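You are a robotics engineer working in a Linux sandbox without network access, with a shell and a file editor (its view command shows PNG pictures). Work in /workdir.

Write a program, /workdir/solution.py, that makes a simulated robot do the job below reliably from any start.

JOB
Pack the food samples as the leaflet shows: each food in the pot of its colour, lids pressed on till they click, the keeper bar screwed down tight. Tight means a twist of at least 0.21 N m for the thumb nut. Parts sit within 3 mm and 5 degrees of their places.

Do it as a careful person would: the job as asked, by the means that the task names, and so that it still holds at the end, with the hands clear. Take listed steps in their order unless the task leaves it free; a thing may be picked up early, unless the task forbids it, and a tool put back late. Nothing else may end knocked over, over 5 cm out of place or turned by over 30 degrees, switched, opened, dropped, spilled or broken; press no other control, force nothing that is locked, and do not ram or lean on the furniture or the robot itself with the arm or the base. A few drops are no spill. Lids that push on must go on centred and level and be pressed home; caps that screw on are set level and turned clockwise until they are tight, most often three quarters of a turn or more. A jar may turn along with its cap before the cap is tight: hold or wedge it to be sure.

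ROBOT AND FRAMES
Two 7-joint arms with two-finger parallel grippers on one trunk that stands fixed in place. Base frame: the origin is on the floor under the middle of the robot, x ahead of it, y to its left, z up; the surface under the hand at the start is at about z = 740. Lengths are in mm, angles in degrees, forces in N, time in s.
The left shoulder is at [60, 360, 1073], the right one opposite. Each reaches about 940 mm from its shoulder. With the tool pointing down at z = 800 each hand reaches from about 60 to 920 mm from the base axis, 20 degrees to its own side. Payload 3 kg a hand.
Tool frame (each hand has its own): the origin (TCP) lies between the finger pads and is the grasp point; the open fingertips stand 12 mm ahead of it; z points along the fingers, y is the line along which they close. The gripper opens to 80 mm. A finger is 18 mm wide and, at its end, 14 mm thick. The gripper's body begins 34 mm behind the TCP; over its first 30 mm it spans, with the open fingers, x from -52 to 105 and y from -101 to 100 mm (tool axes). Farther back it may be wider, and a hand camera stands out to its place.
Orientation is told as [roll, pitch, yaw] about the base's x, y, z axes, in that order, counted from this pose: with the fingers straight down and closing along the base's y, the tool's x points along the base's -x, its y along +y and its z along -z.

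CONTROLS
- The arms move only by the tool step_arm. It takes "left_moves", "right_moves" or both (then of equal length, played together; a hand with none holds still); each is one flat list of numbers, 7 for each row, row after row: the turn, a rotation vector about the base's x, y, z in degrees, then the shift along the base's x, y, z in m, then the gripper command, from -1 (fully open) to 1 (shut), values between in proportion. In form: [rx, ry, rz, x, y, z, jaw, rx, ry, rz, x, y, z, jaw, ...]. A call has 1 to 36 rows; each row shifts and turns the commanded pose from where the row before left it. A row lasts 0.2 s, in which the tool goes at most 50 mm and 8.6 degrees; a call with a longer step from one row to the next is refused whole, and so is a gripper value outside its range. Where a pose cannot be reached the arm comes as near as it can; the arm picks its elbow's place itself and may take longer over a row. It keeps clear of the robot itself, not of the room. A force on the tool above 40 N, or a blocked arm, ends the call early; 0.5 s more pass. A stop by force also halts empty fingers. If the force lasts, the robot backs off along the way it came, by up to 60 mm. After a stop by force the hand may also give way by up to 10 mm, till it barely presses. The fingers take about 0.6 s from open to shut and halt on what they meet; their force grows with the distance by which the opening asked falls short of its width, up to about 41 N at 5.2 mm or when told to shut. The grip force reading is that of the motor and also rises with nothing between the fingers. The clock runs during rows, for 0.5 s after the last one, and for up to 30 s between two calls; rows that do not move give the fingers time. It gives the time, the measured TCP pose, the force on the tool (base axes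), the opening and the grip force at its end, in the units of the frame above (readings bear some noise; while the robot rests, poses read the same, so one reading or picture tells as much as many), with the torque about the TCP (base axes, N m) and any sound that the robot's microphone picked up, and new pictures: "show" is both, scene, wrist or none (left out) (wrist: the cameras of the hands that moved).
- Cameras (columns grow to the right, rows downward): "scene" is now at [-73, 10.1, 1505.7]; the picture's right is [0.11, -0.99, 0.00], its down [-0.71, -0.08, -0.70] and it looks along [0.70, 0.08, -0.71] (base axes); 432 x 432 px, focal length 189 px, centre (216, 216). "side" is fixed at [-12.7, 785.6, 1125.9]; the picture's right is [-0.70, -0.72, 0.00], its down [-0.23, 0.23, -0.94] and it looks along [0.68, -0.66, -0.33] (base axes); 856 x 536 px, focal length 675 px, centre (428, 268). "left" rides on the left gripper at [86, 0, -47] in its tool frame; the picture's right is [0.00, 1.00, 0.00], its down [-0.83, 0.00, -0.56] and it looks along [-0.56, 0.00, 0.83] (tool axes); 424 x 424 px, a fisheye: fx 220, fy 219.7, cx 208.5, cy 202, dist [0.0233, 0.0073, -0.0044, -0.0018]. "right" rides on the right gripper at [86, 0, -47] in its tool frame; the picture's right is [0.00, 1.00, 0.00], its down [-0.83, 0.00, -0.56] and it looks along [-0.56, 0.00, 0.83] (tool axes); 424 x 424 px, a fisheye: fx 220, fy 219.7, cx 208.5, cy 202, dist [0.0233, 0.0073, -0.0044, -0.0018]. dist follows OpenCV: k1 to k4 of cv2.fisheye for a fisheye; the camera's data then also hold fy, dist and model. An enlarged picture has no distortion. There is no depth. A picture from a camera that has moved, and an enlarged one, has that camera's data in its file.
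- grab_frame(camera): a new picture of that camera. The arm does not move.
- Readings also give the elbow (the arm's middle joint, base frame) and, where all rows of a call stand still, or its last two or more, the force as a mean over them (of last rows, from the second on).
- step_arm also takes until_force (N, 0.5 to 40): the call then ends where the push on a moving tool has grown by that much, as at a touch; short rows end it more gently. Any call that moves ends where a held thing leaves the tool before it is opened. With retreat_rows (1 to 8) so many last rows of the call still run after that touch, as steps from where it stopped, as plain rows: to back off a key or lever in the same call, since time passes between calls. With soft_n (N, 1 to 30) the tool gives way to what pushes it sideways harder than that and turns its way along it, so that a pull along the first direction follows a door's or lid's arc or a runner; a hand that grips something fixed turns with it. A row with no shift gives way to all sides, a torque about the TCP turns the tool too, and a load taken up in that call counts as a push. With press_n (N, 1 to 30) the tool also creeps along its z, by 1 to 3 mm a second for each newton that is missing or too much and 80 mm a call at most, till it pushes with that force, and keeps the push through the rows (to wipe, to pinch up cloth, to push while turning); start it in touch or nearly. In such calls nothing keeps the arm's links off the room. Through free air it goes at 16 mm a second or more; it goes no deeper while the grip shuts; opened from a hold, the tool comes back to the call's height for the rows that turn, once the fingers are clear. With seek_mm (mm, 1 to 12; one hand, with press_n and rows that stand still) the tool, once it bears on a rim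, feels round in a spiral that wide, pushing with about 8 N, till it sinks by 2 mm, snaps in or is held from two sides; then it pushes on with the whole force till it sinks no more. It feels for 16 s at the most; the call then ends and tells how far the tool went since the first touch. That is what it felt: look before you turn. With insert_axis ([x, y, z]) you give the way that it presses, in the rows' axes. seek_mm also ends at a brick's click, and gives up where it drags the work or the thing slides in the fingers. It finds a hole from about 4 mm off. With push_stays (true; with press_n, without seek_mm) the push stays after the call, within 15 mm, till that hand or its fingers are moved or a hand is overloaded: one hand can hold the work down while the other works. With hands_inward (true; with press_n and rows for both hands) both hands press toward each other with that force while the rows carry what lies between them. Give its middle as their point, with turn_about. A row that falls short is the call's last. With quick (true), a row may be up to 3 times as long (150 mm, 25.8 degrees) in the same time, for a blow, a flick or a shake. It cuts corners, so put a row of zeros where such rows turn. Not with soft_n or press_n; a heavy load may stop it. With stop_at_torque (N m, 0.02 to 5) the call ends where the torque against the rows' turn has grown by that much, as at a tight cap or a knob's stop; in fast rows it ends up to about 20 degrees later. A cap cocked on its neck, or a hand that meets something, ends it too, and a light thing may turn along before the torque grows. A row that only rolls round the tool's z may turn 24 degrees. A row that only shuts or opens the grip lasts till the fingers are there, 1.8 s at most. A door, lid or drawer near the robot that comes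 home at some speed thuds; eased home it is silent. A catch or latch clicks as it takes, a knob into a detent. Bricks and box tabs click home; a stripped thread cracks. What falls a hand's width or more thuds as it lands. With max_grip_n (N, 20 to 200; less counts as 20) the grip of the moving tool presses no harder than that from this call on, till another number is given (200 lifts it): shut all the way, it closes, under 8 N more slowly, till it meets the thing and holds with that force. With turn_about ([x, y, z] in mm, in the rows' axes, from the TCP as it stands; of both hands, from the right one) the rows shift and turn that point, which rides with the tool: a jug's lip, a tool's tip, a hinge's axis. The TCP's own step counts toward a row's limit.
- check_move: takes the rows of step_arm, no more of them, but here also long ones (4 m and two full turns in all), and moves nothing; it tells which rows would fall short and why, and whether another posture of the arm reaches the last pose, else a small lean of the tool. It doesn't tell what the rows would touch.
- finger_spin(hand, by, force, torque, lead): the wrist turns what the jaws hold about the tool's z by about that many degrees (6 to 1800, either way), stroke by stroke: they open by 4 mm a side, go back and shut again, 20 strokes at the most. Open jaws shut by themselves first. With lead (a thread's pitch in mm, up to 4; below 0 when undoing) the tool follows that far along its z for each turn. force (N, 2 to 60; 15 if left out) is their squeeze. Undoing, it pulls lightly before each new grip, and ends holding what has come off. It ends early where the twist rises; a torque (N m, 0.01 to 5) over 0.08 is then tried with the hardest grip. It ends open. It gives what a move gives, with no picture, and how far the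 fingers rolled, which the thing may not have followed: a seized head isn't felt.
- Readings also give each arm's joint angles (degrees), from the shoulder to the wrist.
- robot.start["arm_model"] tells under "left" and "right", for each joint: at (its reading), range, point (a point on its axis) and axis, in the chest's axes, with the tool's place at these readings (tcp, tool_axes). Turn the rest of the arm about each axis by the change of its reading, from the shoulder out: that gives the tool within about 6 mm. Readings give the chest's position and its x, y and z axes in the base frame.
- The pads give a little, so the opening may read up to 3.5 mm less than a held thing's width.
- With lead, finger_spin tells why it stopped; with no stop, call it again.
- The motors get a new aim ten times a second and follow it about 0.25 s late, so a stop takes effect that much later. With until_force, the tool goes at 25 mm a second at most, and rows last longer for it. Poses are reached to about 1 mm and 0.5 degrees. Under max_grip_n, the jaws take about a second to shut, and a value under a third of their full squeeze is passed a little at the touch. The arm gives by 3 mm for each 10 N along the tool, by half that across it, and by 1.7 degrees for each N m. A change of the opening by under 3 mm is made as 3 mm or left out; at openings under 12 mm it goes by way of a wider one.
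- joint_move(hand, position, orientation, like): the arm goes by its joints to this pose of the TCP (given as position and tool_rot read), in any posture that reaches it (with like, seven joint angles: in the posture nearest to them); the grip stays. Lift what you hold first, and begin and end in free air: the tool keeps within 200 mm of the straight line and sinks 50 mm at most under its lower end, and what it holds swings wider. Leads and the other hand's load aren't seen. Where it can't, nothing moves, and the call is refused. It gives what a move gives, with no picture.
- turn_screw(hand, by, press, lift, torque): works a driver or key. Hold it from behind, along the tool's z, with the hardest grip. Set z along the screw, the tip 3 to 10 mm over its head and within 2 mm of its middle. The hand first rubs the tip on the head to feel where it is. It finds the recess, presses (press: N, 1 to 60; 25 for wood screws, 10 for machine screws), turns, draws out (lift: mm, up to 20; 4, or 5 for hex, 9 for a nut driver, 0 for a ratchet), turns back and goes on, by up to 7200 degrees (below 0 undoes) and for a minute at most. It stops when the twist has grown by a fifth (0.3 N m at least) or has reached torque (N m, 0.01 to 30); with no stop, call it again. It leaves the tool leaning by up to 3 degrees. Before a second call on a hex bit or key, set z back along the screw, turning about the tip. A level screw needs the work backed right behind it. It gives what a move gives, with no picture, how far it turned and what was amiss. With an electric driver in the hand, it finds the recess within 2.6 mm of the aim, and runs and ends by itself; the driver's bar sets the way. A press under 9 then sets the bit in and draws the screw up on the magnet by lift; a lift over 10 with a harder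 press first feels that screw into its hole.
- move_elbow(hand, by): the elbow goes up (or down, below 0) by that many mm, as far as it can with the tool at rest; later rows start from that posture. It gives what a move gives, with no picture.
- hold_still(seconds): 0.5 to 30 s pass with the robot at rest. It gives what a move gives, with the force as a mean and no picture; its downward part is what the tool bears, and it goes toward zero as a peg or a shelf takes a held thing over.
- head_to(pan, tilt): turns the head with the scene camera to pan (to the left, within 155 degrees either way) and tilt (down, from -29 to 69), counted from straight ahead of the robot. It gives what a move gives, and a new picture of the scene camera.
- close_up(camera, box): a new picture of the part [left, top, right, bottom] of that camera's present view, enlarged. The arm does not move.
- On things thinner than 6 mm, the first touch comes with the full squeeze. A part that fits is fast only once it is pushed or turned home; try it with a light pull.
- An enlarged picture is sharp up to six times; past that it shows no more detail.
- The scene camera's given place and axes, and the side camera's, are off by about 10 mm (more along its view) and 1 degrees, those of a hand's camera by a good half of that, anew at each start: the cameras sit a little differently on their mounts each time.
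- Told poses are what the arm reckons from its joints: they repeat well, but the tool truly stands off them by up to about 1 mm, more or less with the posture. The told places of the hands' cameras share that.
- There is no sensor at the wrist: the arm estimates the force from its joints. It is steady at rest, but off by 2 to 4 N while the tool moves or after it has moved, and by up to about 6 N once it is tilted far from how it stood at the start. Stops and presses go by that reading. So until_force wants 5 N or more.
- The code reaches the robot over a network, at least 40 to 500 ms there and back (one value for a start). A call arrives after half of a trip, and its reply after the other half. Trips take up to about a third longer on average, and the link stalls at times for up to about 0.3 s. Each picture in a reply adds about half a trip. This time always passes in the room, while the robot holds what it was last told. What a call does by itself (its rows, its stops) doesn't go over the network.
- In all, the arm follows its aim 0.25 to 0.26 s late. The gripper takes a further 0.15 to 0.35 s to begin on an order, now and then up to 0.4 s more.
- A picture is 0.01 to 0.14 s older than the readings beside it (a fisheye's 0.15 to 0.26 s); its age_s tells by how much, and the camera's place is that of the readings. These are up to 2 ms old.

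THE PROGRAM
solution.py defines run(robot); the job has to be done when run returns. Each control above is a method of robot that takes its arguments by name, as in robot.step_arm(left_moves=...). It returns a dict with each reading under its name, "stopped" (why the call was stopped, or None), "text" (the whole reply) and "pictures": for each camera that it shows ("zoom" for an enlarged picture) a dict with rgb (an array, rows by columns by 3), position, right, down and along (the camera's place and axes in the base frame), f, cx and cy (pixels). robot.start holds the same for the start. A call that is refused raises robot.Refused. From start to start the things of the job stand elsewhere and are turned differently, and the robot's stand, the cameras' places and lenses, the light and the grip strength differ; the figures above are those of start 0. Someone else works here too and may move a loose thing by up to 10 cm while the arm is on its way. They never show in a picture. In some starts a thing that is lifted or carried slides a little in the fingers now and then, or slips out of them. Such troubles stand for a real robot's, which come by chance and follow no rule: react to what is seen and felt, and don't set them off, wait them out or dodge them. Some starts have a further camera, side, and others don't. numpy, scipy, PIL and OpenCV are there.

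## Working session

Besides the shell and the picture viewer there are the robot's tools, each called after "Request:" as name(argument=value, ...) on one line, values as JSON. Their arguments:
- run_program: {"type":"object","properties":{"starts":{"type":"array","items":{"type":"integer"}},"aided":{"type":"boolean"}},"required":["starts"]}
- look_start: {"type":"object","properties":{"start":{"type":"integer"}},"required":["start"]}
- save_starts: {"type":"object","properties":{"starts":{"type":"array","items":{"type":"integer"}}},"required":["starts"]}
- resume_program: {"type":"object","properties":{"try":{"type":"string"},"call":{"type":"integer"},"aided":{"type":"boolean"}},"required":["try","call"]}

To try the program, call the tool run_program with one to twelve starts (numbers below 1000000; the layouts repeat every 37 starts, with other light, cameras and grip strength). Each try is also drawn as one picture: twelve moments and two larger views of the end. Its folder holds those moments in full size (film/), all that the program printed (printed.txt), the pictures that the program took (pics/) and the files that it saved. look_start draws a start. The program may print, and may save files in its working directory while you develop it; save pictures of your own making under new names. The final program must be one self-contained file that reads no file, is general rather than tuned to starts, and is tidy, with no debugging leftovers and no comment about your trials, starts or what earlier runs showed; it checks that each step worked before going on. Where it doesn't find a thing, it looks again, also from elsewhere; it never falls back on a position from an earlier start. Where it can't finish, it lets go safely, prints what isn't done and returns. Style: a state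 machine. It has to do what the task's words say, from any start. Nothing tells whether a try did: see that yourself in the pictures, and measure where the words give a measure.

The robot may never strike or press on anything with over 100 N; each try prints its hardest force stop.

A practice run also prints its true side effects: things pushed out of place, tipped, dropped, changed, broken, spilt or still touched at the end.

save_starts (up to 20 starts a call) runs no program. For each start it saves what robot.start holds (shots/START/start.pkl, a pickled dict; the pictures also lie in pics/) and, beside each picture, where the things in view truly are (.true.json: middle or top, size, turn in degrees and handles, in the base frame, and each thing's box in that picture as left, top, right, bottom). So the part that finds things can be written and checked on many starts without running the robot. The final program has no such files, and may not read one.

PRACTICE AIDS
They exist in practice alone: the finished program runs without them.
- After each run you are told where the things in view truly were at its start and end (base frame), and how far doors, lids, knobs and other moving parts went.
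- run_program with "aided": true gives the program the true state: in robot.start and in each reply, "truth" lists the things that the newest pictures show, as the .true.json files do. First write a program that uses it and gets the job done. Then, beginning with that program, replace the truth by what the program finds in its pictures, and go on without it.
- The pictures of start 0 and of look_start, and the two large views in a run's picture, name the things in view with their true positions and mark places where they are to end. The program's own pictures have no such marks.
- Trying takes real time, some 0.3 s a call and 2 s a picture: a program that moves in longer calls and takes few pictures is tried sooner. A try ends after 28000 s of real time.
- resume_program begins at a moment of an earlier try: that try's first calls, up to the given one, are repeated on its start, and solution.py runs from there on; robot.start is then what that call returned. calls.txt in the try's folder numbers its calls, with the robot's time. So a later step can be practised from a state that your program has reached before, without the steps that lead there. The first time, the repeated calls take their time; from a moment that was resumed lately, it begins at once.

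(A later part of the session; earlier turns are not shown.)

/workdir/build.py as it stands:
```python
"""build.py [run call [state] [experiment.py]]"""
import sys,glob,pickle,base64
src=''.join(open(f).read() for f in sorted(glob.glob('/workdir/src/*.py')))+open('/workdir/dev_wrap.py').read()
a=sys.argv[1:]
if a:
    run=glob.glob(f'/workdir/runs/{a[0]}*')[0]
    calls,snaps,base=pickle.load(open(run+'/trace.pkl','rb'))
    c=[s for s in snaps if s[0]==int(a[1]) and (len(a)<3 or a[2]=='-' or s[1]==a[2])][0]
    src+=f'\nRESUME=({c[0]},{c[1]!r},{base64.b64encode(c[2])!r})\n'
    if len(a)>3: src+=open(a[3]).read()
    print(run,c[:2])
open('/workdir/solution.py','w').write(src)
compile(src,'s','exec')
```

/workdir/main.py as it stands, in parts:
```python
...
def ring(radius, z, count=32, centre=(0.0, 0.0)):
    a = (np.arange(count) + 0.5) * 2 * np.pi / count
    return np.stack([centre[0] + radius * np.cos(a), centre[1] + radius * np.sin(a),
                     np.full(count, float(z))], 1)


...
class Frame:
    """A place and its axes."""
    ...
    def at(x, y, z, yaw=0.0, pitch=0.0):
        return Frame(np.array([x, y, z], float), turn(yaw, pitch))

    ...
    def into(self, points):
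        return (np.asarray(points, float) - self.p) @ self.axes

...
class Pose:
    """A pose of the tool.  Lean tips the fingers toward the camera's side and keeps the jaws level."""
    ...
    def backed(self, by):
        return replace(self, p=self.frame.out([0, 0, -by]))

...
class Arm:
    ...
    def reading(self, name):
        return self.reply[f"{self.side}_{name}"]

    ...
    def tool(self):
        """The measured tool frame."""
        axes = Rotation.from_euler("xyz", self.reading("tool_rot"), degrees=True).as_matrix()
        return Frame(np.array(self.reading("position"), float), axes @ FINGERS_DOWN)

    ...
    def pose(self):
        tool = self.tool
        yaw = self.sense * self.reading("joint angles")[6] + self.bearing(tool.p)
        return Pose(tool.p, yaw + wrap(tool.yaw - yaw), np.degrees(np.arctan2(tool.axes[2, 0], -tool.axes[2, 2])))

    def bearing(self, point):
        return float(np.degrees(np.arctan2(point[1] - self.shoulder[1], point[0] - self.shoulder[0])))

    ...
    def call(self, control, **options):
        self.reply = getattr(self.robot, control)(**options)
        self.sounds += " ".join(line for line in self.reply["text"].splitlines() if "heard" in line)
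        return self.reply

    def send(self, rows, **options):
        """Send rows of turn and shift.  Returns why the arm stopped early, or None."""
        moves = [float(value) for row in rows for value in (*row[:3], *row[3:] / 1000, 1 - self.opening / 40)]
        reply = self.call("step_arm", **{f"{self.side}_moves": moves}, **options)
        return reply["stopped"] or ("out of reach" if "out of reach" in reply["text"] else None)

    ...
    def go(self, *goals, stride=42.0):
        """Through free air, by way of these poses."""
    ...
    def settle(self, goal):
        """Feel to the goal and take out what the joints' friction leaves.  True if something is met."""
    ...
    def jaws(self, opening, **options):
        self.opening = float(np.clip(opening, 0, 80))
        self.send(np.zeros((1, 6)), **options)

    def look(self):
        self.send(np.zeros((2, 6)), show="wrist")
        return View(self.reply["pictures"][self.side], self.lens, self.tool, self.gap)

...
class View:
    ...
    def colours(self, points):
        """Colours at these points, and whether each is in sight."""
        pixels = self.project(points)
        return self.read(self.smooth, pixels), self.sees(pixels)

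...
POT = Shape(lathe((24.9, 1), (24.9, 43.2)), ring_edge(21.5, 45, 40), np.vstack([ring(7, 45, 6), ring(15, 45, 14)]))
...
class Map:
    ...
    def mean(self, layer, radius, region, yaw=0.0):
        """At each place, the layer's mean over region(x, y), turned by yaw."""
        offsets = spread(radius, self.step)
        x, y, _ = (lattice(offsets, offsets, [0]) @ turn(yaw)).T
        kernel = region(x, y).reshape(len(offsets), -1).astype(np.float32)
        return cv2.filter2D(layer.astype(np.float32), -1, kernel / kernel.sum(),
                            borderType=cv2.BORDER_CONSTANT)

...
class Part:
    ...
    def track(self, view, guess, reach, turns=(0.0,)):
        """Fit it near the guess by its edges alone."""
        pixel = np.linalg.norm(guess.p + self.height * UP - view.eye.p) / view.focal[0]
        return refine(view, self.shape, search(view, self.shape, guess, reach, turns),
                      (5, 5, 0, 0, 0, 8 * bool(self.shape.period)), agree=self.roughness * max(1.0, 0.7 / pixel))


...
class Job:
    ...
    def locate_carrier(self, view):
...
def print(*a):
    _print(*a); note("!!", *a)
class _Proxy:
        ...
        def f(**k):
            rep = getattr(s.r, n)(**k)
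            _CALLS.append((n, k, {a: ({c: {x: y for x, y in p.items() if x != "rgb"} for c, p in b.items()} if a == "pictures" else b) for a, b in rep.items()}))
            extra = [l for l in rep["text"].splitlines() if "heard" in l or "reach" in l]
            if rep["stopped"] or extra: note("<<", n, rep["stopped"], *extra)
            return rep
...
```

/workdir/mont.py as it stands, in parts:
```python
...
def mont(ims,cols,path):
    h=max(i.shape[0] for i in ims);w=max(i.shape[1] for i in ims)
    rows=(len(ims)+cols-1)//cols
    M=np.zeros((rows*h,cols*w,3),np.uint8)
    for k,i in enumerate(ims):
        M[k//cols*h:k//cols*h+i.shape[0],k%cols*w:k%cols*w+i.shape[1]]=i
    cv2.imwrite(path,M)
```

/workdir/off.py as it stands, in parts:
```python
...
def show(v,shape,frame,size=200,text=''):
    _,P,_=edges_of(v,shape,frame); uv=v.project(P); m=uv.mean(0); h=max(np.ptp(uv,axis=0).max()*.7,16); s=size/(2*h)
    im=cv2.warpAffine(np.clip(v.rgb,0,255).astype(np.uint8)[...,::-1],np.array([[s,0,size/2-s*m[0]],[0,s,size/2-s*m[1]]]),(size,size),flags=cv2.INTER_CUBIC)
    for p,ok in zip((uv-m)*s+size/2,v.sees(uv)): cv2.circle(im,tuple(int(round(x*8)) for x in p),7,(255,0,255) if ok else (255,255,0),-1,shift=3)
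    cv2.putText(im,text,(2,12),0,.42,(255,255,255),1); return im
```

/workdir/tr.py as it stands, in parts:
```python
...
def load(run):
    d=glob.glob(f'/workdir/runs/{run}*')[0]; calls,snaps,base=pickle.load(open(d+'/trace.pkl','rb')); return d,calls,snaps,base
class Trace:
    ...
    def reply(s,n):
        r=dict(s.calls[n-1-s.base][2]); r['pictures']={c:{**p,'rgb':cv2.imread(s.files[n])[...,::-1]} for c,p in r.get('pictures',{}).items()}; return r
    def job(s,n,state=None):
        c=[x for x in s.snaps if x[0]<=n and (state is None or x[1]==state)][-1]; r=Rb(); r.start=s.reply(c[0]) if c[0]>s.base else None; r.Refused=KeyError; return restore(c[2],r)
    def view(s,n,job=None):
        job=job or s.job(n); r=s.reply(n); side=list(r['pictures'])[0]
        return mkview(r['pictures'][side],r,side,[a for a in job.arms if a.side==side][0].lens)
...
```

Request:
resume_program(try="runs/014_start8", call=47)

```text
start 8: the program ran to its end; ended at 113 s after 3 calls; force stops 0; side effects: none; picture: runs/016_start8/film.png
truly, at the start (base frame, mm): sample carrier middle [663.0, -7.0, 782.0], turned -92.0 degrees; white sample pot middle [798.0, 380.0, 762.0], turned -176.0 degrees; rice ball middle [582.0, -359.0, 756.0], turned -72.0 degrees; brown sample pot middle [532.0, 185.0, 762.0], turned -6.0 degrees; chicken bite middle [647.0, -282.0, 755.0], turned -58.0 degrees; orange sample pot middle [711.0, 197.0, 762.0], turned 159.0 degrees; carrot round middle [573.0, -215.0, 755.0], turned -86.0 degrees; yellow sample pot middle [512.0, 26.0, 762.0], turned -64.0 degrees; small corn round middle [578.0, -287.0, 754.0], turned -79.0 degrees; green sample pot middle [840.0, 294.0, 762.0], turned -5.0 degrees; chayote cube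 middle [643.0, -210.0, 755.0], turned -65.0 degrees; red sample pot middle [724.0, 285.0, 762.0], turned -137.0 degrees; watermelon cube middle [652.0, -354.0, 755.0], turned -51.0 degrees; keeper bar middle [837.0, -264.0, 757.0], turned -84.0 degrees; pot lid middle [534.0, 309.0, 747.0], turned -35.0 degrees; pot lid middle [557.0, 459.0, 747.0], turned 73.0 degrees
truly, at the end (base frame, mm): sample carrier middle [663.0, -7.0, 782.0], turned -92.0 degrees; white sample pot middle [798.0, 380.0, 762.0], turned -176.0 degrees; rice ball middle [582.0, -359.0, 756.0], turned -72.0 degrees; brown sample pot middle [532.0, 185.0, 762.0], turned -6.0 degrees; chicken bite middle [647.0, -282.0, 755.0], turned -58.0 degrees; orange sample pot middle [693.0, 146.0, 762.0], turned 167.0 degrees; carrot round middle [573.0, -215.0, 755.0], turned -86.0 degrees; yellow sample pot middle [512.0, 26.0, 762.0], turned -64.0 degrees; small corn round middle [578.0, -287.0, 754.0], turned -79.0 degrees; green sample pot middle [840.0, 294.0, 762.0], turned -5.0 degrees; chayote cube middle [643.0, -210.0, 755.0], turned -65.0 degrees; red sample pot middle [724.0, 285.0, 762.0], turned -137.0 degrees; watermelon cube middle [652.0, -354.0, 755.0], turned -51.0 degrees; keeper bar middle [837.0, -264.0, 757.0], turned -84.0 degrees; pot lid middle [534.0, 309.0, 747.0], turned -35.0 degrees; pot lid middle [557.0, 459.0, 747.0], turned 73.0 degrees
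Frame(p=array([692.76, 144.27, 740.  ]), axes=array([[1., 0., 0.],
       [0., 1., 0.],
       [0., 0., 1.]]))
```

```bash
cd /workdir; python3 - <<'E'
from tr import *
ims=[]
T=Trace('014_start5')
for n,st,_ in T.snaps:
    if st=='CHECK':
        j=T.job(n,'CHECK')
        if j.part.kind=='food':
            v=T.view(n+1,j); ims.append(show(v,POT,j.bench.pots[j.todo[0].colour].frame,200,j.part.name))
for n,st,_ in T.snaps:
    if st=='SEAT':
        j=T.job(n,'SEAT')
        if j.part.kind=='food':
            v=T.view(n,j); ims.append(show(v,j.part.shape,v.tool@j.held,200,j.part.name))
k=0
for n,st,_ in T.snaps:
    if st=='SEAT':
        j=T.job(n,'SEAT')
        if j.part.kind in('bar','nut') or j.todo[0].colour in('white','green') and j.part.kind!='food':
            v=T.view(n,j); ims.append(show(v,j.part.shape,v.tool@j.held,200,j.part.name))
mont(ims,6,'v.png')
E
```

```text
(no output)
```

View /workdir/v.png

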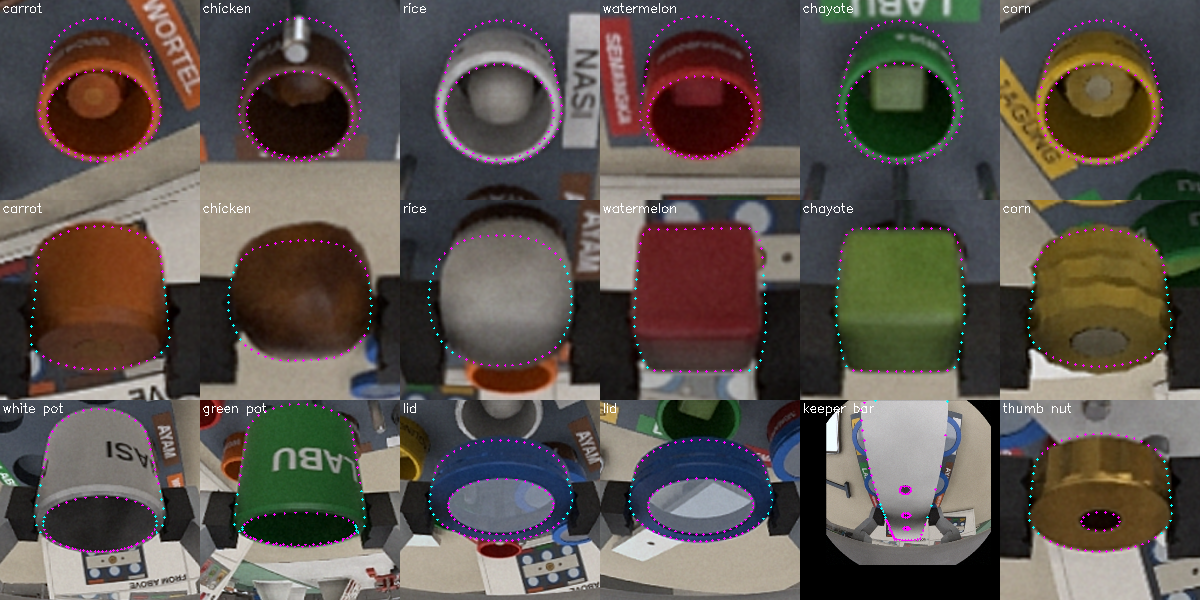

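```bash
cd /workdir; python3 - <<'E'
from tr import *
def hsv(c): h=cv2.cvtColor(np.float32(c).reshape(1,1,3),cv2.COLOR_RGB2HSV)[0,0]; return '%4.0f %.2f %3.0f'%((h[0]+40)%360-40,h[1],h[2])
out={}
for run in ('014_start0','014_start5','014_start12'):
    T=Trace(run)
    for n,st,_ in T.snaps:
        if st in('CHECK','GRASP') or st=='RECOVER' and '12' in run:
            j=T.job(n,st); kind,col=j.todo[0]
            if kind=='pot' or kind=='food' and st=='CHECK':
                v=T.view(n+(st=='CHECK'),j); pot=j.bench.pots[col]; f=pot.frame
                if f is None: f=Frame.at(937.8,364,740)
                if st=='CHECK' and kind=='pot': f=j.seat_frame
                fit=pot.track(v,f,3); f=fit.frame
                rim=np.median(v.colours(f.out(ring(23.1,45)))[0],0); ins=np.median(v.colours(f.out(POT.skin))[0],0)
                pts=f.out(np.vstack([ring(r,25,2*r) for r in (3,6,9,12)])); eye=f.into(v.eye.p); loc=f.into(pts); at=loc+(eye-loc)*((45-25)/(eye[2]-25))
                c=v.colours(pts[np.hypot(at[:,0],at[:,1])<19.5])[0]; fd=np.percentile(c,70,axis=0)
                out.setdefault(col,[]).append(f'{run[9:]:3}{kind:5}{st:8} sup {fit.support:.2f} rim {hsv(rim)} | in {hsv(ins)} | food {hsv(fd)} ratio {fd.sum()/rim.sum():.2f} n{len(c)}')
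for c in out: print(c); print('\n'.join(sorted(out[c],key=lambda s:s[3:])))
E
```

```text
orange
0  food CHECK    sup 0.75 rim   20 0.68 160 | in   18 0.94  71 | food   19 0.73 129 ratio 0.78 n55
5  food CHECK    sup 0.77 rim   21 0.67 158 | in   18 0.95  66 | food   20 0.74 127 ratio 0.75 n49
5  pot  CHECK    sup 0.72 rim   20 0.72 164 | in   21 0.96  66 | food   17 0.79  65 ratio 0.36 n46
0  pot  CHECK    sup 0.74 rim   20 0.74 166 | in   18 0.95  67 | food   17 0.81  67 ratio 0.36 n54
0  pot  GRASP    sup 0.86 rim   22 0.71 159 | in   19 0.94  71 | food   17 0.82  72 ratio 0.40 n54
5  pot  GRASP    sup 0.88 rim   22 0.73 156 | in   20 0.97  65 | food   17 0.78  65 ratio 0.38 n46
5  pot  GRASP    sup 0.95 rim   20 0.76 153 | in   20 0.95  63 | food   17 0.81  60 ratio 0.36 n47
12 pot  RECOVER  sup 0.94 rim   19 0.62 190 | in    9 0.52  97 | food   11 0.46 105 ratio 0.62 n60
12 pot  RECOVER  sup 0.97 rim   20 0.62 193 | in    8 0.51  96 | food   10 0.46 106 ratio 0.61 n60
12 pot  RECOVER  sup 1.00 rim   19 0.62 192 | in    9 0.53  97 | food   10 0.45 106 ratio 0.61 n60
brown
0  food CHECK    sup 0.62 rim   21 0.46  89 | in   21 0.79  26 | food   24 0.64  57 ratio 0.56 n54
5  food CHECK    sup 0.68 rim   19 0.31  94 | in   17 0.82  27 | food   21 0.64  57 ratio 0.48 n49
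5  pot  CHECK    sup 0.69 rim   19 0.39  96 | in   25 0.72  31 | food   18 0.39  37 ratio 0.38 n54
0  pot  CHECK    sup 0.71 rim   20 0.44  88 | in   21 0.74  26 | food   17 0.47  28 ratio 0.31 n54
0  pot  GRASP    sup 0.81 rim   22 0.47  88 | in   18 0.75  26 | food   19 0.44  31 ratio 0.36 n54
5  pot  GRASP    sup 0.83 rim   23 0.45  88 | in   23 0.73  28 | food   17 0.43  30 ratio 0.34 n54
white
0  food CHECK    sup 0.76 rim  -21 0.01 182 | in   28 0.04  83 | food   39 0.07 129 ratio 0.69 n44
5  food CHECK    sup 0.84 rim  240 0.02 170 | in   27 0.06  73 | food   36 0.08 123 ratio 0.70 n56
0  pot  CHECK    sup 0.79 rim  315 0.01 180 | in   12 0.02  79 | food   13 0.02  78 ratio 0.43 n54
5  pot  CHECK    sup 0.81 rim  229 0.01 177 | in   11 0.03  70 | food   22 0.03  72 ratio 0.41 n54
5  pot  GRASP    sup 0.91 rim   60 0.01 180 | in   12 0.03  74 | food   26 0.03  72 ratio 0.39 n54
0  pot  GRASP    sup 0.94 rim   10 0.02 178 | in   17 0.04  77 | food   21 0.03  75 ratio 0.42 n54
red
5  food CHECK    sup 0.64 rim    1 0.66 134 | in    1 0.93  52 | food   -4 0.70 101 ratio 0.73 n42
0  food CHECK    sup 0.84 rim    1 0.66 133 | in    0 0.90  56 | food   -4 0.68 108 ratio 0.81 n53
5  pot  CHECK    sup 0.64 rim    2 0.68 132 | in    2 0.94  49 | food    2 0.88  49 ratio 0.28 n36
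0  pot  CHECK    sup 0.79 rim    0 0.66 127 | in    1 0.91  51 | food    0 0.73  53 ratio 0.39 n54
0  pot  GRASP    sup 0.79 rim    3 0.71 139 | in    1 0.91  52 | food    1 0.73  52 ratio 0.36 n54
5  pot  GRASP    sup 0.86 rim    3 0.66 132 | in    1 0.95  46 | food    3 0.87  49 ratio 0.28 n36
5  pot  GRASP    sup 0.88 rim    1 0.68 137 | in    3 0.90  55 | food   -1 0.68  57 ratio 0.41 n54
green
5  food CHECK    sup 0.80 rim  132 0.45 110 | in  123 0.72  41 | food   88 0.30 109 ratio 1.17 n56
0  food CHECK    sup 0.82 rim  134 0.57  97 | in  128 0.83  34 | food   86 0.49  87 ratio 1.04 n55
0  pot  CHECK    sup 0.61 rim  134 0.41 113 | in  124 0.89  16 | food  130 0.63  25 ratio 0.18 n53
5  pot  CHECK    sup 0.69 rim  134 0.53 110 | in  129 0.85  37 | food  126 0.69  36 ratio 0.26 n37
5  pot  GRASP    sup 0.77 rim  129 0.58 102 | in  129 0.88  32 | food  128 0.80  30 ratio 0.23 n37
0  pot  GRASP    sup 0.81 rim  129 0.58 100 | in  130 0.86  34 | food  131 0.56  37 ratio 0.38 n54
yellow
5  food CHECK    sup 0.80 rim   44 0.70 162 | in   43 0.93  67 | food   43 0.57 119 ratio 0.78 n56
0  food CHECK    sup 0.84 rim   45 0.74 161 | in   43 0.95  76 | food   43 0.63 120 ratio 0.79 n53
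5  pot  CHECK    sup 0.83 rim   45 0.74 162 | in   41 0.99  68 | food   39 0.76  69 ratio 0.41 n55
0  pot  CHECK    sup 0.89 rim   43 0.76 170 | in   40 0.96  66 | food   40 0.88  66 ratio 0.35 n54
0  pot  GRASP    sup 0.90 rim   45 0.75 179 | in   41 0.99  72 | food   41 0.86  72 ratio 0.36 n54
5  pot  GRASP    sup 0.96 rim   45 0.75 166 | in   42 0.98  69 | food   39 0.77  68 ratio 0.39 n54
```

```bash
cd /workdir; tail -8 runs/014_start5/log.txt | cut -c1-150; grep -c snap runs/014_start5/log.txt; cat > x2.py <<'E'
def experiment(j,s):
    a=j.arm
    for i in range(5):
        r=a.call("finger_spin",hand=a.side,by=720,force=20,torque=0.25,lead=1.25)
        txt=[l for l in r['text'].splitlines() if not l.startswith(('left_','right_','chest','head'))]
        print(i,a.tool.p,a.reading('tool_rot'),a.gap,a.reading('wrist_force'),a.reading('torque'),r['stopped'],txt,[k for k in r if not k.startswith(('left_','right_'))] if i==0 else '')
        if r['stopped'] or 'twist' in r['text']: break
    a.opening=a.gap+10; a.jaws(a.opening); a.go(a.pose.backed(100)); v=a.look(); j.locate_carrier(v)
E
python3 build.py 014_start5 534 TIGHTEN x2.py
```

```text
   [529] carrier [-0.33 -0.28  0.  ] 0.19 0.43 52
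   [529] carrier [-0.33 -0.28  0.  ] 0.19 0.43 52
[529] SEAT  t=1017
   [532] hop [0. 0. 0.] [0.08 0.07 0.1 ] False -4.30 [ 0.08 -0.83] [ 1.8 -1.7  1. ]
   [534] down False 0.39 [-0.12 -0.63] [-1.1  0.7  6.4]
[534] TIGHTEN  t=1024
[534] GIVE_UP  t=1024
   [534] !! not done: nut
12
/workdir/runs/014_start5 (534, 'TIGHTEN')
```

Request:
resume_program(try="runs/014_start5", call=534)

```text
start 5: the program ran to its end; ended at 1199 s after 7 calls; force stops 0; side effects: none; picture: runs/017_start5/film.png
truly, at the start (base frame, mm): sample carrier middle [733.0, 21.0, 782.0], turned 0.0 degrees; white sample pot middle [728.0, 260.0, 762.0], turned -21.0 degrees; rice ball middle [536.0, -298.0, 756.0], turned -86.0 degrees; brown sample pot middle [814.0, 390.0, 762.0], turned -160.0 degrees; chicken bite middle [617.0, -239.0, 755.0], turned -72.0 degrees; orange sample pot middle [759.0, 559.0, 762.0], turned -67.0 degrees; carrot round middle [562.0, -156.0, 755.0], turned -100.0 degrees; yellow sample pot middle [827.0, 238.0, 762.0], turned -169.0 degrees; small corn round middle [549.0, -227.0, 754.0], turned -93.0 degrees; green sample pot middle [866.0, 506.0, 762.0], turned 30.0 degrees; chayote cube middle [630.0, -169.0, 755.0], turned -79.0 degrees; red sample pot middle [641.0, 264.0, 762.0], turned -88.0 degrees; watermelon cube middle [604.0, -310.0, 755.0], turned -65.0 degrees; keeper bar middle [771.0, -221.0, 757.0], turned -108.0 degrees; pot lid middle [660.0, 348.0, 747.0], turned -22.0 degrees; pot lid middle [511.0, 417.0, 747.0], turned -79.0 degrees
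truly, at the end (base frame, mm): sample carrier middle [732.0, 21.0, 782.0], turned 0.0 degrees; white sample pot middle [651.0, 67.0, 770.0], turned -23.0 degrees; rice ball middle [656.0, 69.0, 764.0], turned -85.0 degrees; brown sample pot middle [732.0, 66.0, 769.0], turned -91.0 degrees; chicken bite middle [730.0, 61.0, 762.0], turned 8.0 degrees; orange sample pot middle [814.0, 68.0, 769.0], turned -82.0 degrees; carrot round middle [815.0, 64.0, 762.0], turned -83.0 degrees; yellow sample pot middle [651.0, -25.0, 769.0], turned -176.0 degrees; small corn round middle [650.0, -24.0, 761.0], turned -93.0 degrees; green sample pot middle [733.0, -25.0, 769.0], turned 84.0 degrees; chayote cube middle [734.0, -26.0, 762.0], turned -1.0 degrees; red sample pot middle [815.0, -25.0, 769.0], turned -86.0 degrees; watermelon cube middle [812.0, -26.0, 762.0], turned -89.0 degrees; keeper bar middle [731.0, 21.0, 801.0], turned -180.0 degrees; pot lid middle [651.0, 67.0, 790.0], turned -20.0 degrees; pot lid middle [733.0, -25.0, 790.0], turned -77.0 degrees
0 [732.4  21.2 827.9] [-0.4, 0.0, 150.0] 44.8 [-0.5, -0.8, -0.3] [-0.05, -0.11, -0.04] None ['time: 1066.5', 'fingers rolled: 720.0', 'strokes: 5'] ['stopped', 'text', 'time', 'chest position', 'chest axes', 'head pan, tilt', 'fingers rolled', 'strokes', 'pictures']
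1 [732.6  20.9 825. ] [0.0, 0.4, 149.4] 44.8 [-1.1, 0.6, 0.7] [-0.16, -0.2, 0.2] None ['time: 1118.8', 'fingers rolled: 720.0', 'strokes: 5'] 
2 [732.   21.2 822.4] [0.8, 0.2, 149.5] 44.8 [-1.0, -0.3, 0.7] [-0.08, -0.09, 0.1] None ['time: 1171.6', 'fingers rolled: 720.0', 'strokes: 5'] 
3 [732.   21.5 822.4] [-0.7, -0.7, -49.2] 44.8 [-0.5, -0.3, 0.6] [-0.1, -0.09, 0.04] the twist at the wrist rose to the torque asked for ['time: 1195.0', 'fingers rolled: 20.0', 'strokes: 2', 'stopped: the twist at the wrist rose to the torque asked for']
```

```bash
cd /workdir; tail -7 runs/017_start5/calls.txt; tail -3 runs/017_start5/log.txt | cut -c1-150; cat > x3.py <<'E'
def experiment(j,s):
    a=j.arm; out=[]
    def roll(d,**o):
        a.send([np.array([0,0,-d,0,0,0.])]+[np.zeros(6)]*2,**o); out.append('%.1f:%.2f'%(a.tool.yaw,a.reading('torque')[2]))
    a.opening=45
    for d in (-2,-2,-2,1,1,1,1,1,1): roll(d)
    print('free',*out); out.clear()
    a.jaws(0,max_grip_n=200); print(a.gap,a.reading('torque'))
    a.sounds=''
    for i in range(40):
        roll(0.4 if i<15 else 2)
        if abs(a.reading('torque')[2])>1.0 or a.sounds: break
    print('grip',*out,a.sounds,a.gap,a.tool.p,a.reading('wrist_force'))
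    a.jaws(45); print(a.reading('torque'))
E
python3 build.py 014_start5 534 TIGHTEN x3.py
```

```text
535 1066.5 s finger_spin
536 1118.8 s finger_spin
537 1171.6 s finger_spin
538 1195.0 s finger_spin
539 1196.2 s step_arm
540 1197.9 s step_arm
541 1199.1 s step_arm
   [538] << finger_spin the twist at the wrist rose to the torque asked for
   [538] !! 3 [732.   21.5 822.4] [-0.7, -0.7, -49.2] 44.80 [-0.5, -0.3, 0.6] [-0.1, -0.09, 0.04] the twist at the wrist rose to the torque asked for 
   [541] carrier [-1.35 -0.05  0.  ] 0.04 0.84 84
/workdir/runs/014_start5 (534, 'TIGHTEN')
```

Request:
resume_program(try="runs/017_start5", call=538)

```text
start 5: the program ran to its end; ended at 1253 s after 40 calls; force stops 0; side effects: none; picture: runs/018_start5/film.png
truly, at the start (base frame, mm): sample carrier middle [733.0, 21.0, 782.0], turned 0.0 degrees; white sample pot middle [728.0, 260.0, 762.0], turned -21.0 degrees; rice ball middle [536.0, -298.0, 756.0], turned -86.0 degrees; brown sample pot middle [814.0, 390.0, 762.0], turned -160.0 degrees; chicken bite middle [617.0, -239.0, 755.0], turned -72.0 degrees; orange sample pot middle [759.0, 559.0, 762.0], turned -67.0 degrees; carrot round middle [562.0, -156.0, 755.0], turned -100.0 degrees; yellow sample pot middle [827.0, 238.0, 762.0], turned -169.0 degrees; small corn round middle [549.0, -227.0, 754.0], turned -93.0 degrees; green sample pot middle [866.0, 506.0, 762.0], turned 30.0 degrees; chayote cube middle [630.0, -169.0, 755.0], turned -79.0 degrees; red sample pot middle [641.0, 264.0, 762.0], turned -88.0 degrees; watermelon cube middle [604.0, -310.0, 755.0], turned -65.0 degrees; keeper bar middle [771.0, -221.0, 757.0], turned -108.0 degrees; pot lid middle [660.0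, 348.0, 747.0], turned -22.0 degrees; pot lid middle [511.0, 417.0, 747.0], turned -79.0 degrees
truly, at the end (base frame, mm): sample carrier middle [732.0, 21.0, 782.0], turned 0.0 degrees; white sample pot middle [651.0, 66.0, 770.0], turned -23.0 degrees; rice ball middle [656.0, 68.0, 764.0], turned -86.0 degrees; brown sample pot middle [732.0, 67.0, 770.0], turned -91.0 degrees; chicken bite middle [730.0, 61.0, 763.0], turned 8.0 degrees; orange sample pot middle [814.0, 67.0, 770.0], turned -83.0 degrees; yellow sample pot middle [651.0, -24.0, 770.0], turned -176.0 degrees; green sample pot middle [733.0, -24.0, 769.0], turned 84.0 degrees; red sample pot middle [815.0, -24.0, 769.0], turned -86.0 degrees; keeper bar middle [731.0, 21.0, 801.0], turned 180.0 degrees; pot lid middle [651.0, 66.0, 790.0], turned -20.0 degrees; pot lid middle [733.0, -24.0, 789.0], turned -78.0 degrees; pot lid middle [732.0, 66.0, 790.0], turned -127.0 degrees; pot lid middle [651.0, -23.0, 790.0], turned 126.0 degrees; pot lid middle [815.0, -24.0, 789.0], turned 155.0 degrees; pot lid middle [814.0, 66.0, 790.0], turned -74.0 degrees
free -47.4:0.05 -45.5:0.09 -43.2:0.09 -44.2:0.06 -45.3:0.04 -46.2:0.04 -47.3:0.06 -48.2:0.04 -49.3:0.08
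28.6 [-0.12, -0.35, 0.03]
grip -49.6:0.30 -49.9:0.13 -50.3:0.34 -50.6:0.22 -51.0:0.19 -51.4:0.18 -51.7:0.13 -52.1:0.32 -52.5:0.19 -53.4:0.27 -53.5:0.00 -53.8:0.27 -54.1:0.17 -54.5:0.31 -54.9:0.19 -57.1:0.29 -59.1:0.05 -61.0:0.17 -63.2:0.06 -65.0:0.28 -67.2:0.10 -69.0:0.31 -70.8:0.28 -72.9:0.08 -75.0:0.11 -77.0:0.16 -79.1:0.26 -80.9:0.11 -83.0:0.29 heard: pop, pop, pop, pop, pop 28.6 [732.   21.8 822.4] [0.8, -1.6, 1.0]
[-0.12, -0.14, 0.03]
```

```bash
cd /workdir; cat > x3.py <<'E'
def experiment(j,s):
    a=j.arm; out=[]
    def tr(name): return [t for t in a.reply.get('truth',[]) if name in t['name']]
    a.opening=45; a.look(); print(tr('nut'),tr('lid')[:1],tr('bar'))
    a.jaws(0,max_grip_n=200); a.sounds=''
    for i in range(24):
        a.send([np.array([0,0,-3.,0,0,0.])]+[np.zeros(6)]*3,show='wrist'); t0=a.reading('torque')[2]; n=tr('nut')
        ts=[]
        for k in range(3): a.send([np.zeros(6)]*2); ts.append(a.reading('torque')[2])
        out.append('%.0f/%s:%.2f %s %s'%(a.tool.yaw,n and n[0]['yaw'],t0,ts,a.sounds)); a.sounds=''
    print('\n'.join(out)); print(tr('nut'))
    a.jaws(45); a.go(a.pose.backed(100)); a.look(); print([(t['centre'],t['tilt']) for t in tr('lid')])
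E
python3 build.py 014_start5 534 TIGHTEN x3.py
```

```text
/workdir/runs/014_start5 (534, 'TIGHTEN')
```

Request:
resume_program(try="runs/017_start5", call=537, aided=true)

```text
start 5: the program ran to its end; ended at 1308 s after 101 calls; force stops 0; side effects: none; picture: runs/019_start5/film.png
truly, at the start (base frame, mm): sample carrier middle [733.0, 21.0, 782.0], turned 0.0 degrees; white sample pot middle [728.0, 260.0, 762.0], turned -21.0 degrees; rice ball middle [536.0, -298.0, 756.0], turned -86.0 degrees; brown sample pot middle [814.0, 390.0, 762.0], turned -160.0 degrees; chicken bite middle [617.0, -239.0, 755.0], turned -72.0 degrees; orange sample pot middle [759.0, 559.0, 762.0], turned -67.0 degrees; carrot round middle [562.0, -156.0, 755.0], turned -100.0 degrees; yellow sample pot middle [827.0, 238.0, 762.0], turned -169.0 degrees; small corn round middle [549.0, -227.0, 754.0], turned -93.0 degrees; green sample pot middle [866.0, 506.0, 762.0], turned 30.0 degrees; chayote cube middle [630.0, -169.0, 755.0], turned -79.0 degrees; red sample pot middle [641.0, 264.0, 762.0], turned -88.0 degrees; watermelon cube middle [604.0, -310.0, 755.0], turned -65.0 degrees; keeper bar middle [771.0, -221.0, 757.0], turned -108.0 degrees; pot lid middle [660.0, 348.0, 747.0], turned -22.0 degrees; pot lid middle [511.0, 417.0, 747.0], turned -79.0 degrees
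truly, at the end (base frame, mm): sample carrier middle [731.0, 21.0, 782.0], turned -1.0 degrees; white sample pot middle [651.0, 68.0, 770.0], turned -25.0 degrees; rice ball middle [656.0, 70.0, 764.0], turned -88.0 degrees; brown sample pot middle [732.0, 66.0, 769.0], turned -93.0 degrees; orange sample pot middle [814.0, 64.0, 770.0], turned -84.0 degrees; yellow sample pot middle [648.0, -24.0, 770.0], turned -176.0 degrees; small corn round middle [647.0, -20.0, 761.0], turned -94.0 degrees; green sample pot middle [730.0, -24.0, 769.0], turned 83.0 degrees; chayote cube middle [731.0, -25.0, 762.0], turned -2.0 degrees; red sample pot middle [812.0, -26.0, 769.0], turned -87.0 degrees; watermelon cube middle [809.0, -27.0, 762.0], turned -90.0 degrees; keeper bar middle [730.0, 21.0, 801.0], turned 178.0 degrees; pot lid middle [651.0, 68.0, 790.0], turned -22.0 degrees; pot lid middle [730.0, -24.0, 789.0], turned -79.0 degrees; pot lid middle [732.0, 66.0, 790.0], turned -128.0 degrees; pot lid middle [648.0, -24.0, 790.0], turned 125.0 degrees
[] [{'name': 'pot lid', 'centre': [651.0, 67.0, 790.0], 'size': [57.0, 57.0, 13.0], 'yaw': -20.0, 'tilt': 1, 'foot_top_z': [782.0, 797.0]}] [{'name': 'keeper bar', 'centre': [731.0, 21.0, 801.0], 'size': [220.0, 54.0, 10.0], 'yaw': -180.0, 'tilt': 0, 'foot_top_z': [796.0, 806.0]}]
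147/[]:0.18 [0.13, -0.05, -0.04] 
144/[]:0.18 [-0.04, 0.08, -0.03] 
140/[]:0.25 [0.25, -0.07, 0.11] 
138/[]:0.30 [0.24, 0.11, -0.04] 
135/[]:0.08 [-0.09, 0.24, 0.04] 
132/[]:0.26 [-0.1, 0.26, 0.22] 
129/[]:0.18 [-0.08, 0.27, 0.07] 
126/[]:0.27 [0.21, -0.08, 0.09] 
122/[]:0.07 [0.08, 0.31, 0.08] 
120/[]:0.27 [0.09, 0.2, 0.24] 
117/[]:0.15 [0.24, -0.11, 0.34] 
113/[]:0.24 [0.02, 0.01, 0.26] 
111/[]:0.21 [0.1, -0.05, -0.17] 
108/[]:0.26 [0.07, 0.03, -0.01] 
105/[]:0.30 [0.1, 0.15, -0.06] 
102/[]:0.16 [0.29, 0.42, 0.18] 
99/[]:0.16 [0.32, 0.32, 0.44] heard: pop, pop, pop, pop
98/[]:0.49 [0.52, 0.27, 0.22] 
98/[]:0.10 [0.38, 0.43, 0.52] heard: snapheard: pop
98/[]:0.12 [0.26, 0.12, 0.28] 
98/[]:0.51 [0.07, 0.13, 0.22] 
98/[]:0.32 [0.44, 0.13, 0.41] 
98/[]:0.45 [0.16, 0.16, 0.47] 
98/[]:0.34 [0.47, 0.3, 0.35] heard: snap, snapheard: pop, pop
[]
[([651.0, 68.0, 790.0], 0), ([730.0, -24.0, 789.0], 0), ([732.0, 66.0, 790.0], 0), ([648.0, -24.0, 790.0], 1)]
```

```bash
cd /workdir; grep "<<" runs/019_start5/log.txt | cut -c1-250 | head -12; python3 - <<'E'
from tr import *
d,calls,snaps,base=load('019')
for i,(n,k,r) in enumerate(calls):
    if i>=50 and (i-2)%4==0 or i<3: print(i,r['right_position'],r['right_tool_rot'],r['right_joint angles'][6],r['right_wrist_force'],r['right_torque'],r['right_finger_gap'],r['right_grasp_force'])
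print(calls[70][2]['text'].split('right_elbow')[1])
E
```

```text
   [601] << step_arm None heard: pop, pop, pop, pop
   [609] << step_arm None left hand out of reach, approached as far as the arm can: row 1 (row 1: joint 7 at its end (1 is at the shoulder); short by 0.0 mm and 3.0 degrees)
   [610] << step_arm None heard: snap
   [611] << step_arm None heard: pop
   [613] << step_arm None left hand out of reach, approached as far as the arm can: row 1 (row 1: joint 7 at its end (1 is at the shoulder); short by 0.0 mm and 3.0 degrees)
   [617] << step_arm None left hand out of reach, approached as far as the arm can: row 1 (row 1: joint 7 at its end (1 is at the shoulder); short by 0.0 mm and 3.0 degrees)
   [621] << step_arm None left hand out of reach, approached as far as the arm can: row 1 (row 1: joint 7 at its end (1 is at the shoulder); short by 0.0 mm and 3.0 degrees)
   [625] << step_arm None left hand out of reach, approached as far as the arm can: row 1 (row 1: joint 7 at its end (1 is at the shoulder); short by 0.0 mm and 3.0 degrees)
   [629] << step_arm None left hand out of reach, approached as far as the arm can: row 1 (row 1: joint 7 at its end (1 is at the shoulder); short by 0.0 mm and 3.0 degrees) heard: snap, snap
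   [630] << step_arm None heard: pop, pop
   [633] << step_arm None heard: snap, snap, snap, snap
0 [381.7, -619.7, 1059.6] [-0.2, 0.0, 0.4] -27.8 [-0.7, 0.9, -0.1] [-0.13, -0.06, -0.08] 62.7 0.0
1 [381.7, -619.7, 1059.6] [-0.2, 0.0, 0.4] -27.8 [-0.8, 1.0, 0.0] [-0.17, -0.08, -0.09] 62.7 0.0
2 [381.7, -619.7, 1059.6] [-0.2, 0.0, 0.4] -27.8 [-0.7, 0.8, -0.1] [-0.11, -0.05, -0.08] 62.7 0.0
50 [381.7, -619.7, 1059.6] [-0.2, 0.0, 0.4] -27.8 [-0.8, 0.8, -0.2] [-0.13, -0.09, -0.09] 62.7 0.1
54 [381.7, -619.7, 1059.6] [-0.2, 0.0, 0.4] -27.8 [-0.7, 0.9, -0.2] [-0.14, -0.08, -0.09] 62.7 0.0
58 [381.6, -619.6, 1059.6] [-0.2, 0.0, 0.4] -27.8 [-0.4, 0.0, 0.1] [-0.02, 0.01, -0.09] 62.7 0.1
62 [381.5, -619.8, 1059.7] [-0.2, -0.1, 0.4] -27.8 [-0.9, -0.1, -0.3] [0.03, -0.05, -0.08] 62.7 0.1
66 [381.3, -619.7, 1059.7] [-0.2, -0.1, 0.4] -27.8 [-1.1, 0.1, 1.4] [0.02, -0.11, -0.06] 62.7 0.1
70 [381.4, -619.7, 1059.7] [-0.2, -0.1, 0.4] -27.8 [-1.3, -0.8, 1.3] [0.09, -0.11, -0.06] 62.7 0.1
74 [381.4, -619.7, 1059.7] [-0.2, -0.1, 0.4] -27.8 [-1.3, -0.8, 1.4] [0.08, -0.11, -0.05] 62.7 0.0
78 [381.4, -619.7, 1059.7] [-0.2, -0.1, 0.4] -27.8 [-1.3, -0.9, 1.3] [0.09, -0.13, -0.07] 62.7 0.1
82 [381.4, -619.7, 1059.7] [-0.2, -0.1, 0.4] -27.8 [-1.3, -1.0, 1.4] [0.1, -0.12, -0.05] 62.7 0.0
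86 [381.4, -619.7, 1059.7] [-0.2, -0.1, 0.4] -27.8 [-1.3, -0.7, 1.4] [0.06, -0.13, -0.05] 62.7 0.0
90 [381.4, -619.7, 1059.7] [-0.2, -0.1, 0.4] -27.8 [-1.4, -0.8, 1.6] [0.08, -0.14, -0.06] 62.7 0.1
94 [381.4, -619.7, 1059.7] [-0.2, -0.1, 0.4] -27.8 [-1.4, -0.9, 1.5] [0.07, -0.14, -0.07] 62.7 0.1
98 [381.6, -619.6, 1059.6] [-0.2, 0.0, 0.4] -27.8 [-1.4, -1.0, 1.4] [0.08, -0.14, -0.07] 62.7 0.1
: [-18.1, -388.7, 1389.1]
left joints allow a turn about the tool's z of: [0.0, -330.0]
chest position: [-0.3, 0.2, 1073.1]
chest axes: [[1.0, 0.0, 0.0002], [0.0, 1.0, 0.0], [-0.0002, 0.0, 1.0]]
head pan, tilt: [10.7, 48.3]
```

```bash
cd /workdir; grep "<<" runs/018_start5/log.txt | cut -c1-250 | head -12; python3 - <<'E'
from tr import *
d,calls,snaps,base=load('019')
for i,(n,k,r) in enumerate(calls):
    if 54<=i<74 or i<3 or i>96: print(i,r['left_position'],r['left_tool_rot'],r['left_wrist_force'],r['left_torque'],r['left_finger_gap'],r['left_grasp_force'])
d,calls,snaps,base=load('017')
for n,k,r in calls[:4]: print(r['left_joint angles'])
E
grep -n "pop\|thread" runs/00[3-9]*/printed.txt runs/010*/printed.txt | cut -c1-330
```

```text
   [573] << step_arm None heard: pop, pop, pop, pop, pop
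   [574] << step_arm None heard: snap
0 [732.0, 21.3, 822.2] [0.8, 0.2, 149.5] [-1.0, -0.3, 0.7] [-0.08, -0.09, 0.11] 44.8 0.0
1 [732.0, 21.3, 822.2] [0.8, 0.2, 149.5] [-0.8, -1.1, 0.7] [-0.08, -0.27, 0.15] 28.6 41.4
2 [732.0, 21.3, 822.2] [0.8, 0.2, 146.8] [0.4, -1.1, 0.3] [-0.1, -0.15, 0.18] 28.6 41.2
54 [732.1, 21.3, 822.2] [0.5, 0.3, 108.0] [-1.1, 0.3, 0.5] [-0.01, -0.02, 0.26] 28.6 41.3
55 [732.1, 21.3, 822.3] [0.8, 0.2, 107.8] [-0.2, 0.2, 0.6] [-0.03, 0.23, 0.07] 28.6 40.9
56 [732.1, 21.3, 822.3] [0.8, 0.2, 107.8] [-0.2, 0.1, 0.7] [-0.04, 0.22, 0.03] 28.6 40.4
57 [732.1, 21.3, 822.3] [0.8, 0.2, 107.8] [-0.7, 0.3, 1.1] [-0.03, 0.19, -0.01] 28.6 40.6
58 [731.8, 21.5, 822.3] [0.6, 0.5, 104.8] [-1.6, -0.9, 0.1] [0.01, -0.4, 0.3] 28.6 40.9
59 [731.8, 21.5, 822.2] [0.6, 0.6, 104.6] [-1.2, 1.1, 1.0] [-0.13, 0.25, 0.1] 28.6 41.2
60 [731.8, 21.5, 822.2] [0.7, 0.6, 104.6] [-0.3, 0.5, 0.5] [-0.1, 0.28, 0.15] 28.6 41.4
61 [731.8, 21.5, 822.2] [0.7, 0.6, 104.6] [-2.3, 0.8, 1.1] [-0.14, -0.09, -0.06] 28.6 41.0
62 [731.4, 21.8, 822.0] [0.6, 0.5, 101.9] [-3.1, 0.2, 1.5] [0.01, 0.02, 0.16] 28.6 41.1
63 [731.4, 21.8, 822.0] [0.7, 0.5, 101.7] [-3.1, -1.5, 0.2] [0.05, -0.47, 0.29] 28.6 40.9
64 [731.4, 21.8, 822.0] [0.7, 0.5, 101.7] [-2.0, -2.6, 0.1] [0.1, -0.27, 0.42] 28.6 40.8
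65 [731.4, 21.8, 822.0] [0.7, 0.5, 101.7] [-2.6, -0.9, 0.7] [0.05, -0.04, 0.18] 28.6 40.6
66 [730.2, 20.2, 822.3] [0.7, 0.4, 98.7] [-6.2, -0.5, 1.9] [-0.15, 0.07, 0.16] 28.6 41.3
67 [730.2, 20.2, 822.2] [0.7, 0.4, 98.7] [-5.9, -1.7, 0.8] [-0.15, -0.02, 0.32] 28.6 41.1
68 [730.2, 20.2, 822.3] [0.7, 0.3, 98.7] [-5.7, -1.1, 0.9] [0.02, 0.1, 0.32] 28.6 41.1
69 [730.3, 20.2, 822.3] [0.7, 0.4, 98.7] [-7.2, -2.1, 0.5] [-0.03, -0.33, 0.44] 28.6 40.9
70 [730.3, 20.6, 822.3] [0.7, 0.4, 98.5] [-6.3, -3.2, 0.3] [0.09, -0.25, 0.49] 28.6 40.7
71 [730.4, 20.6, 822.3] [0.8, 0.4, 98.5] [-5.9, -3.0, 0.0] [0.08, -0.18, 0.52] 28.6 41.2
72 [730.4, 20.6, 822.3] [0.8, 0.4, 98.4] [-5.0, -1.6, 0.5] [-0.18, 0.13, 0.27] 28.6 41.0
73 [730.4, 20.6, 822.2] [0.8, 0.4, 98.4] [-4.3, -1.1, -0.8] [-0.14, 0.11, 0.22] 28.6 40.7
97 [730.5, 20.7, 822.2] [0.7, 0.4, 98.5] [-4.6, -0.9, 0.9] [-0.2, 0.16, 0.35] 28.6 41.3
98 [730.5, 20.8, 822.2] [0.7, 0.4, 98.6] [-1.1, -1.5, 0.2] [-0.01, -0.17, 0.19] 44.5 0.0
99 [732.1, 22.3, 922.5] [0.2, 0.4, 98.2] [-1.3, 0.1, -0.9] [-0.14, -0.15, 0.03] 44.5 0.0
100 [732.2, 22.3, 922.1] [0.2, 0.4, 98.2] [-1.3, 0.1, -0.9] [-0.15, -0.16, 0.04] 44.5 0.1
[5.4, 59.8, 32.6, 70.0, -33.3, 59.2, -168.2]
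[5.1, 59.9, 32.6, 70.4, -33.1, 58.4, -169.0]
[4.7, 60.4, 33.1, 70.2, -32.9, 58.5, -169.3]
[21.7, 54.6, 7.0, 72.0, -5.9, 53.3, -20.0]
runs/008_start0/printed.txt:8:407.3 r [674.8, 6.3, 822.0] [0.6, 0.3, -14.5] F [-3.4, 1.6, 1.4] gap 29.1 20.2 heard: pop, pop stops so far: 1, the hardest at 40 N fingers rolled: 311.0 strokes: 4 stopped: it has come off its thread and is still held
runs/008_start0/printed.txt:31:heard: pop, pop
runs/008_start0/printed.txt:35:stopped: it has come off its thread and is still held
```

```bash
cd /workdir; cat > x3.py <<'E'
def experiment(j,s):
    a=j.arm; out=[]
    r=a.call("finger_spin",hand=a.side,by=600,force=20,torque=0.25,lead=1.25); print(r['fingers rolled'],r['stopped'],a.tool.p)
    a.opening=45; p=a.pose; a.go(Pose(p.p,a.bearing(p.p)+85,0)); a.settle(Pose(p.p,a.bearing(p.p)+75,0))
    def sample(d):
        a.sounds=''; ts=[]; fs=[]
        for k in range(4):
            st=a.send([np.array([0,0,-d/4,0,0,-d/4/288.])]*1); ts.append(a.reading('torque')[2]); fs.append(a.reading('wrist_force'))
        out.append('%.0f %.2f~%.2f F%s %s %s'%(a.pose.yaw,np.mean(ts),np.std(ts),np.round(np.mean(fs,0)).astype(int),a.sounds.replace('heard: ',' '),st or ''))
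        return np.mean(ts)
    sample(4); sample(4)
    a.jaws(0,max_grip_n=200)
    for i in range(42):
        if sample(12 if i<8 else 4)>0.9 or 'crack' in a.sounds: break
    a.sounds=''; a.jaws(45); out.append(a.sounds); sample(4)
    print(' | '.join(out))
E
python3 build.py 014_start5 534 TIGHTEN x3.py
```

```text
/workdir/runs/014_start5 (534, 'TIGHTEN')
```

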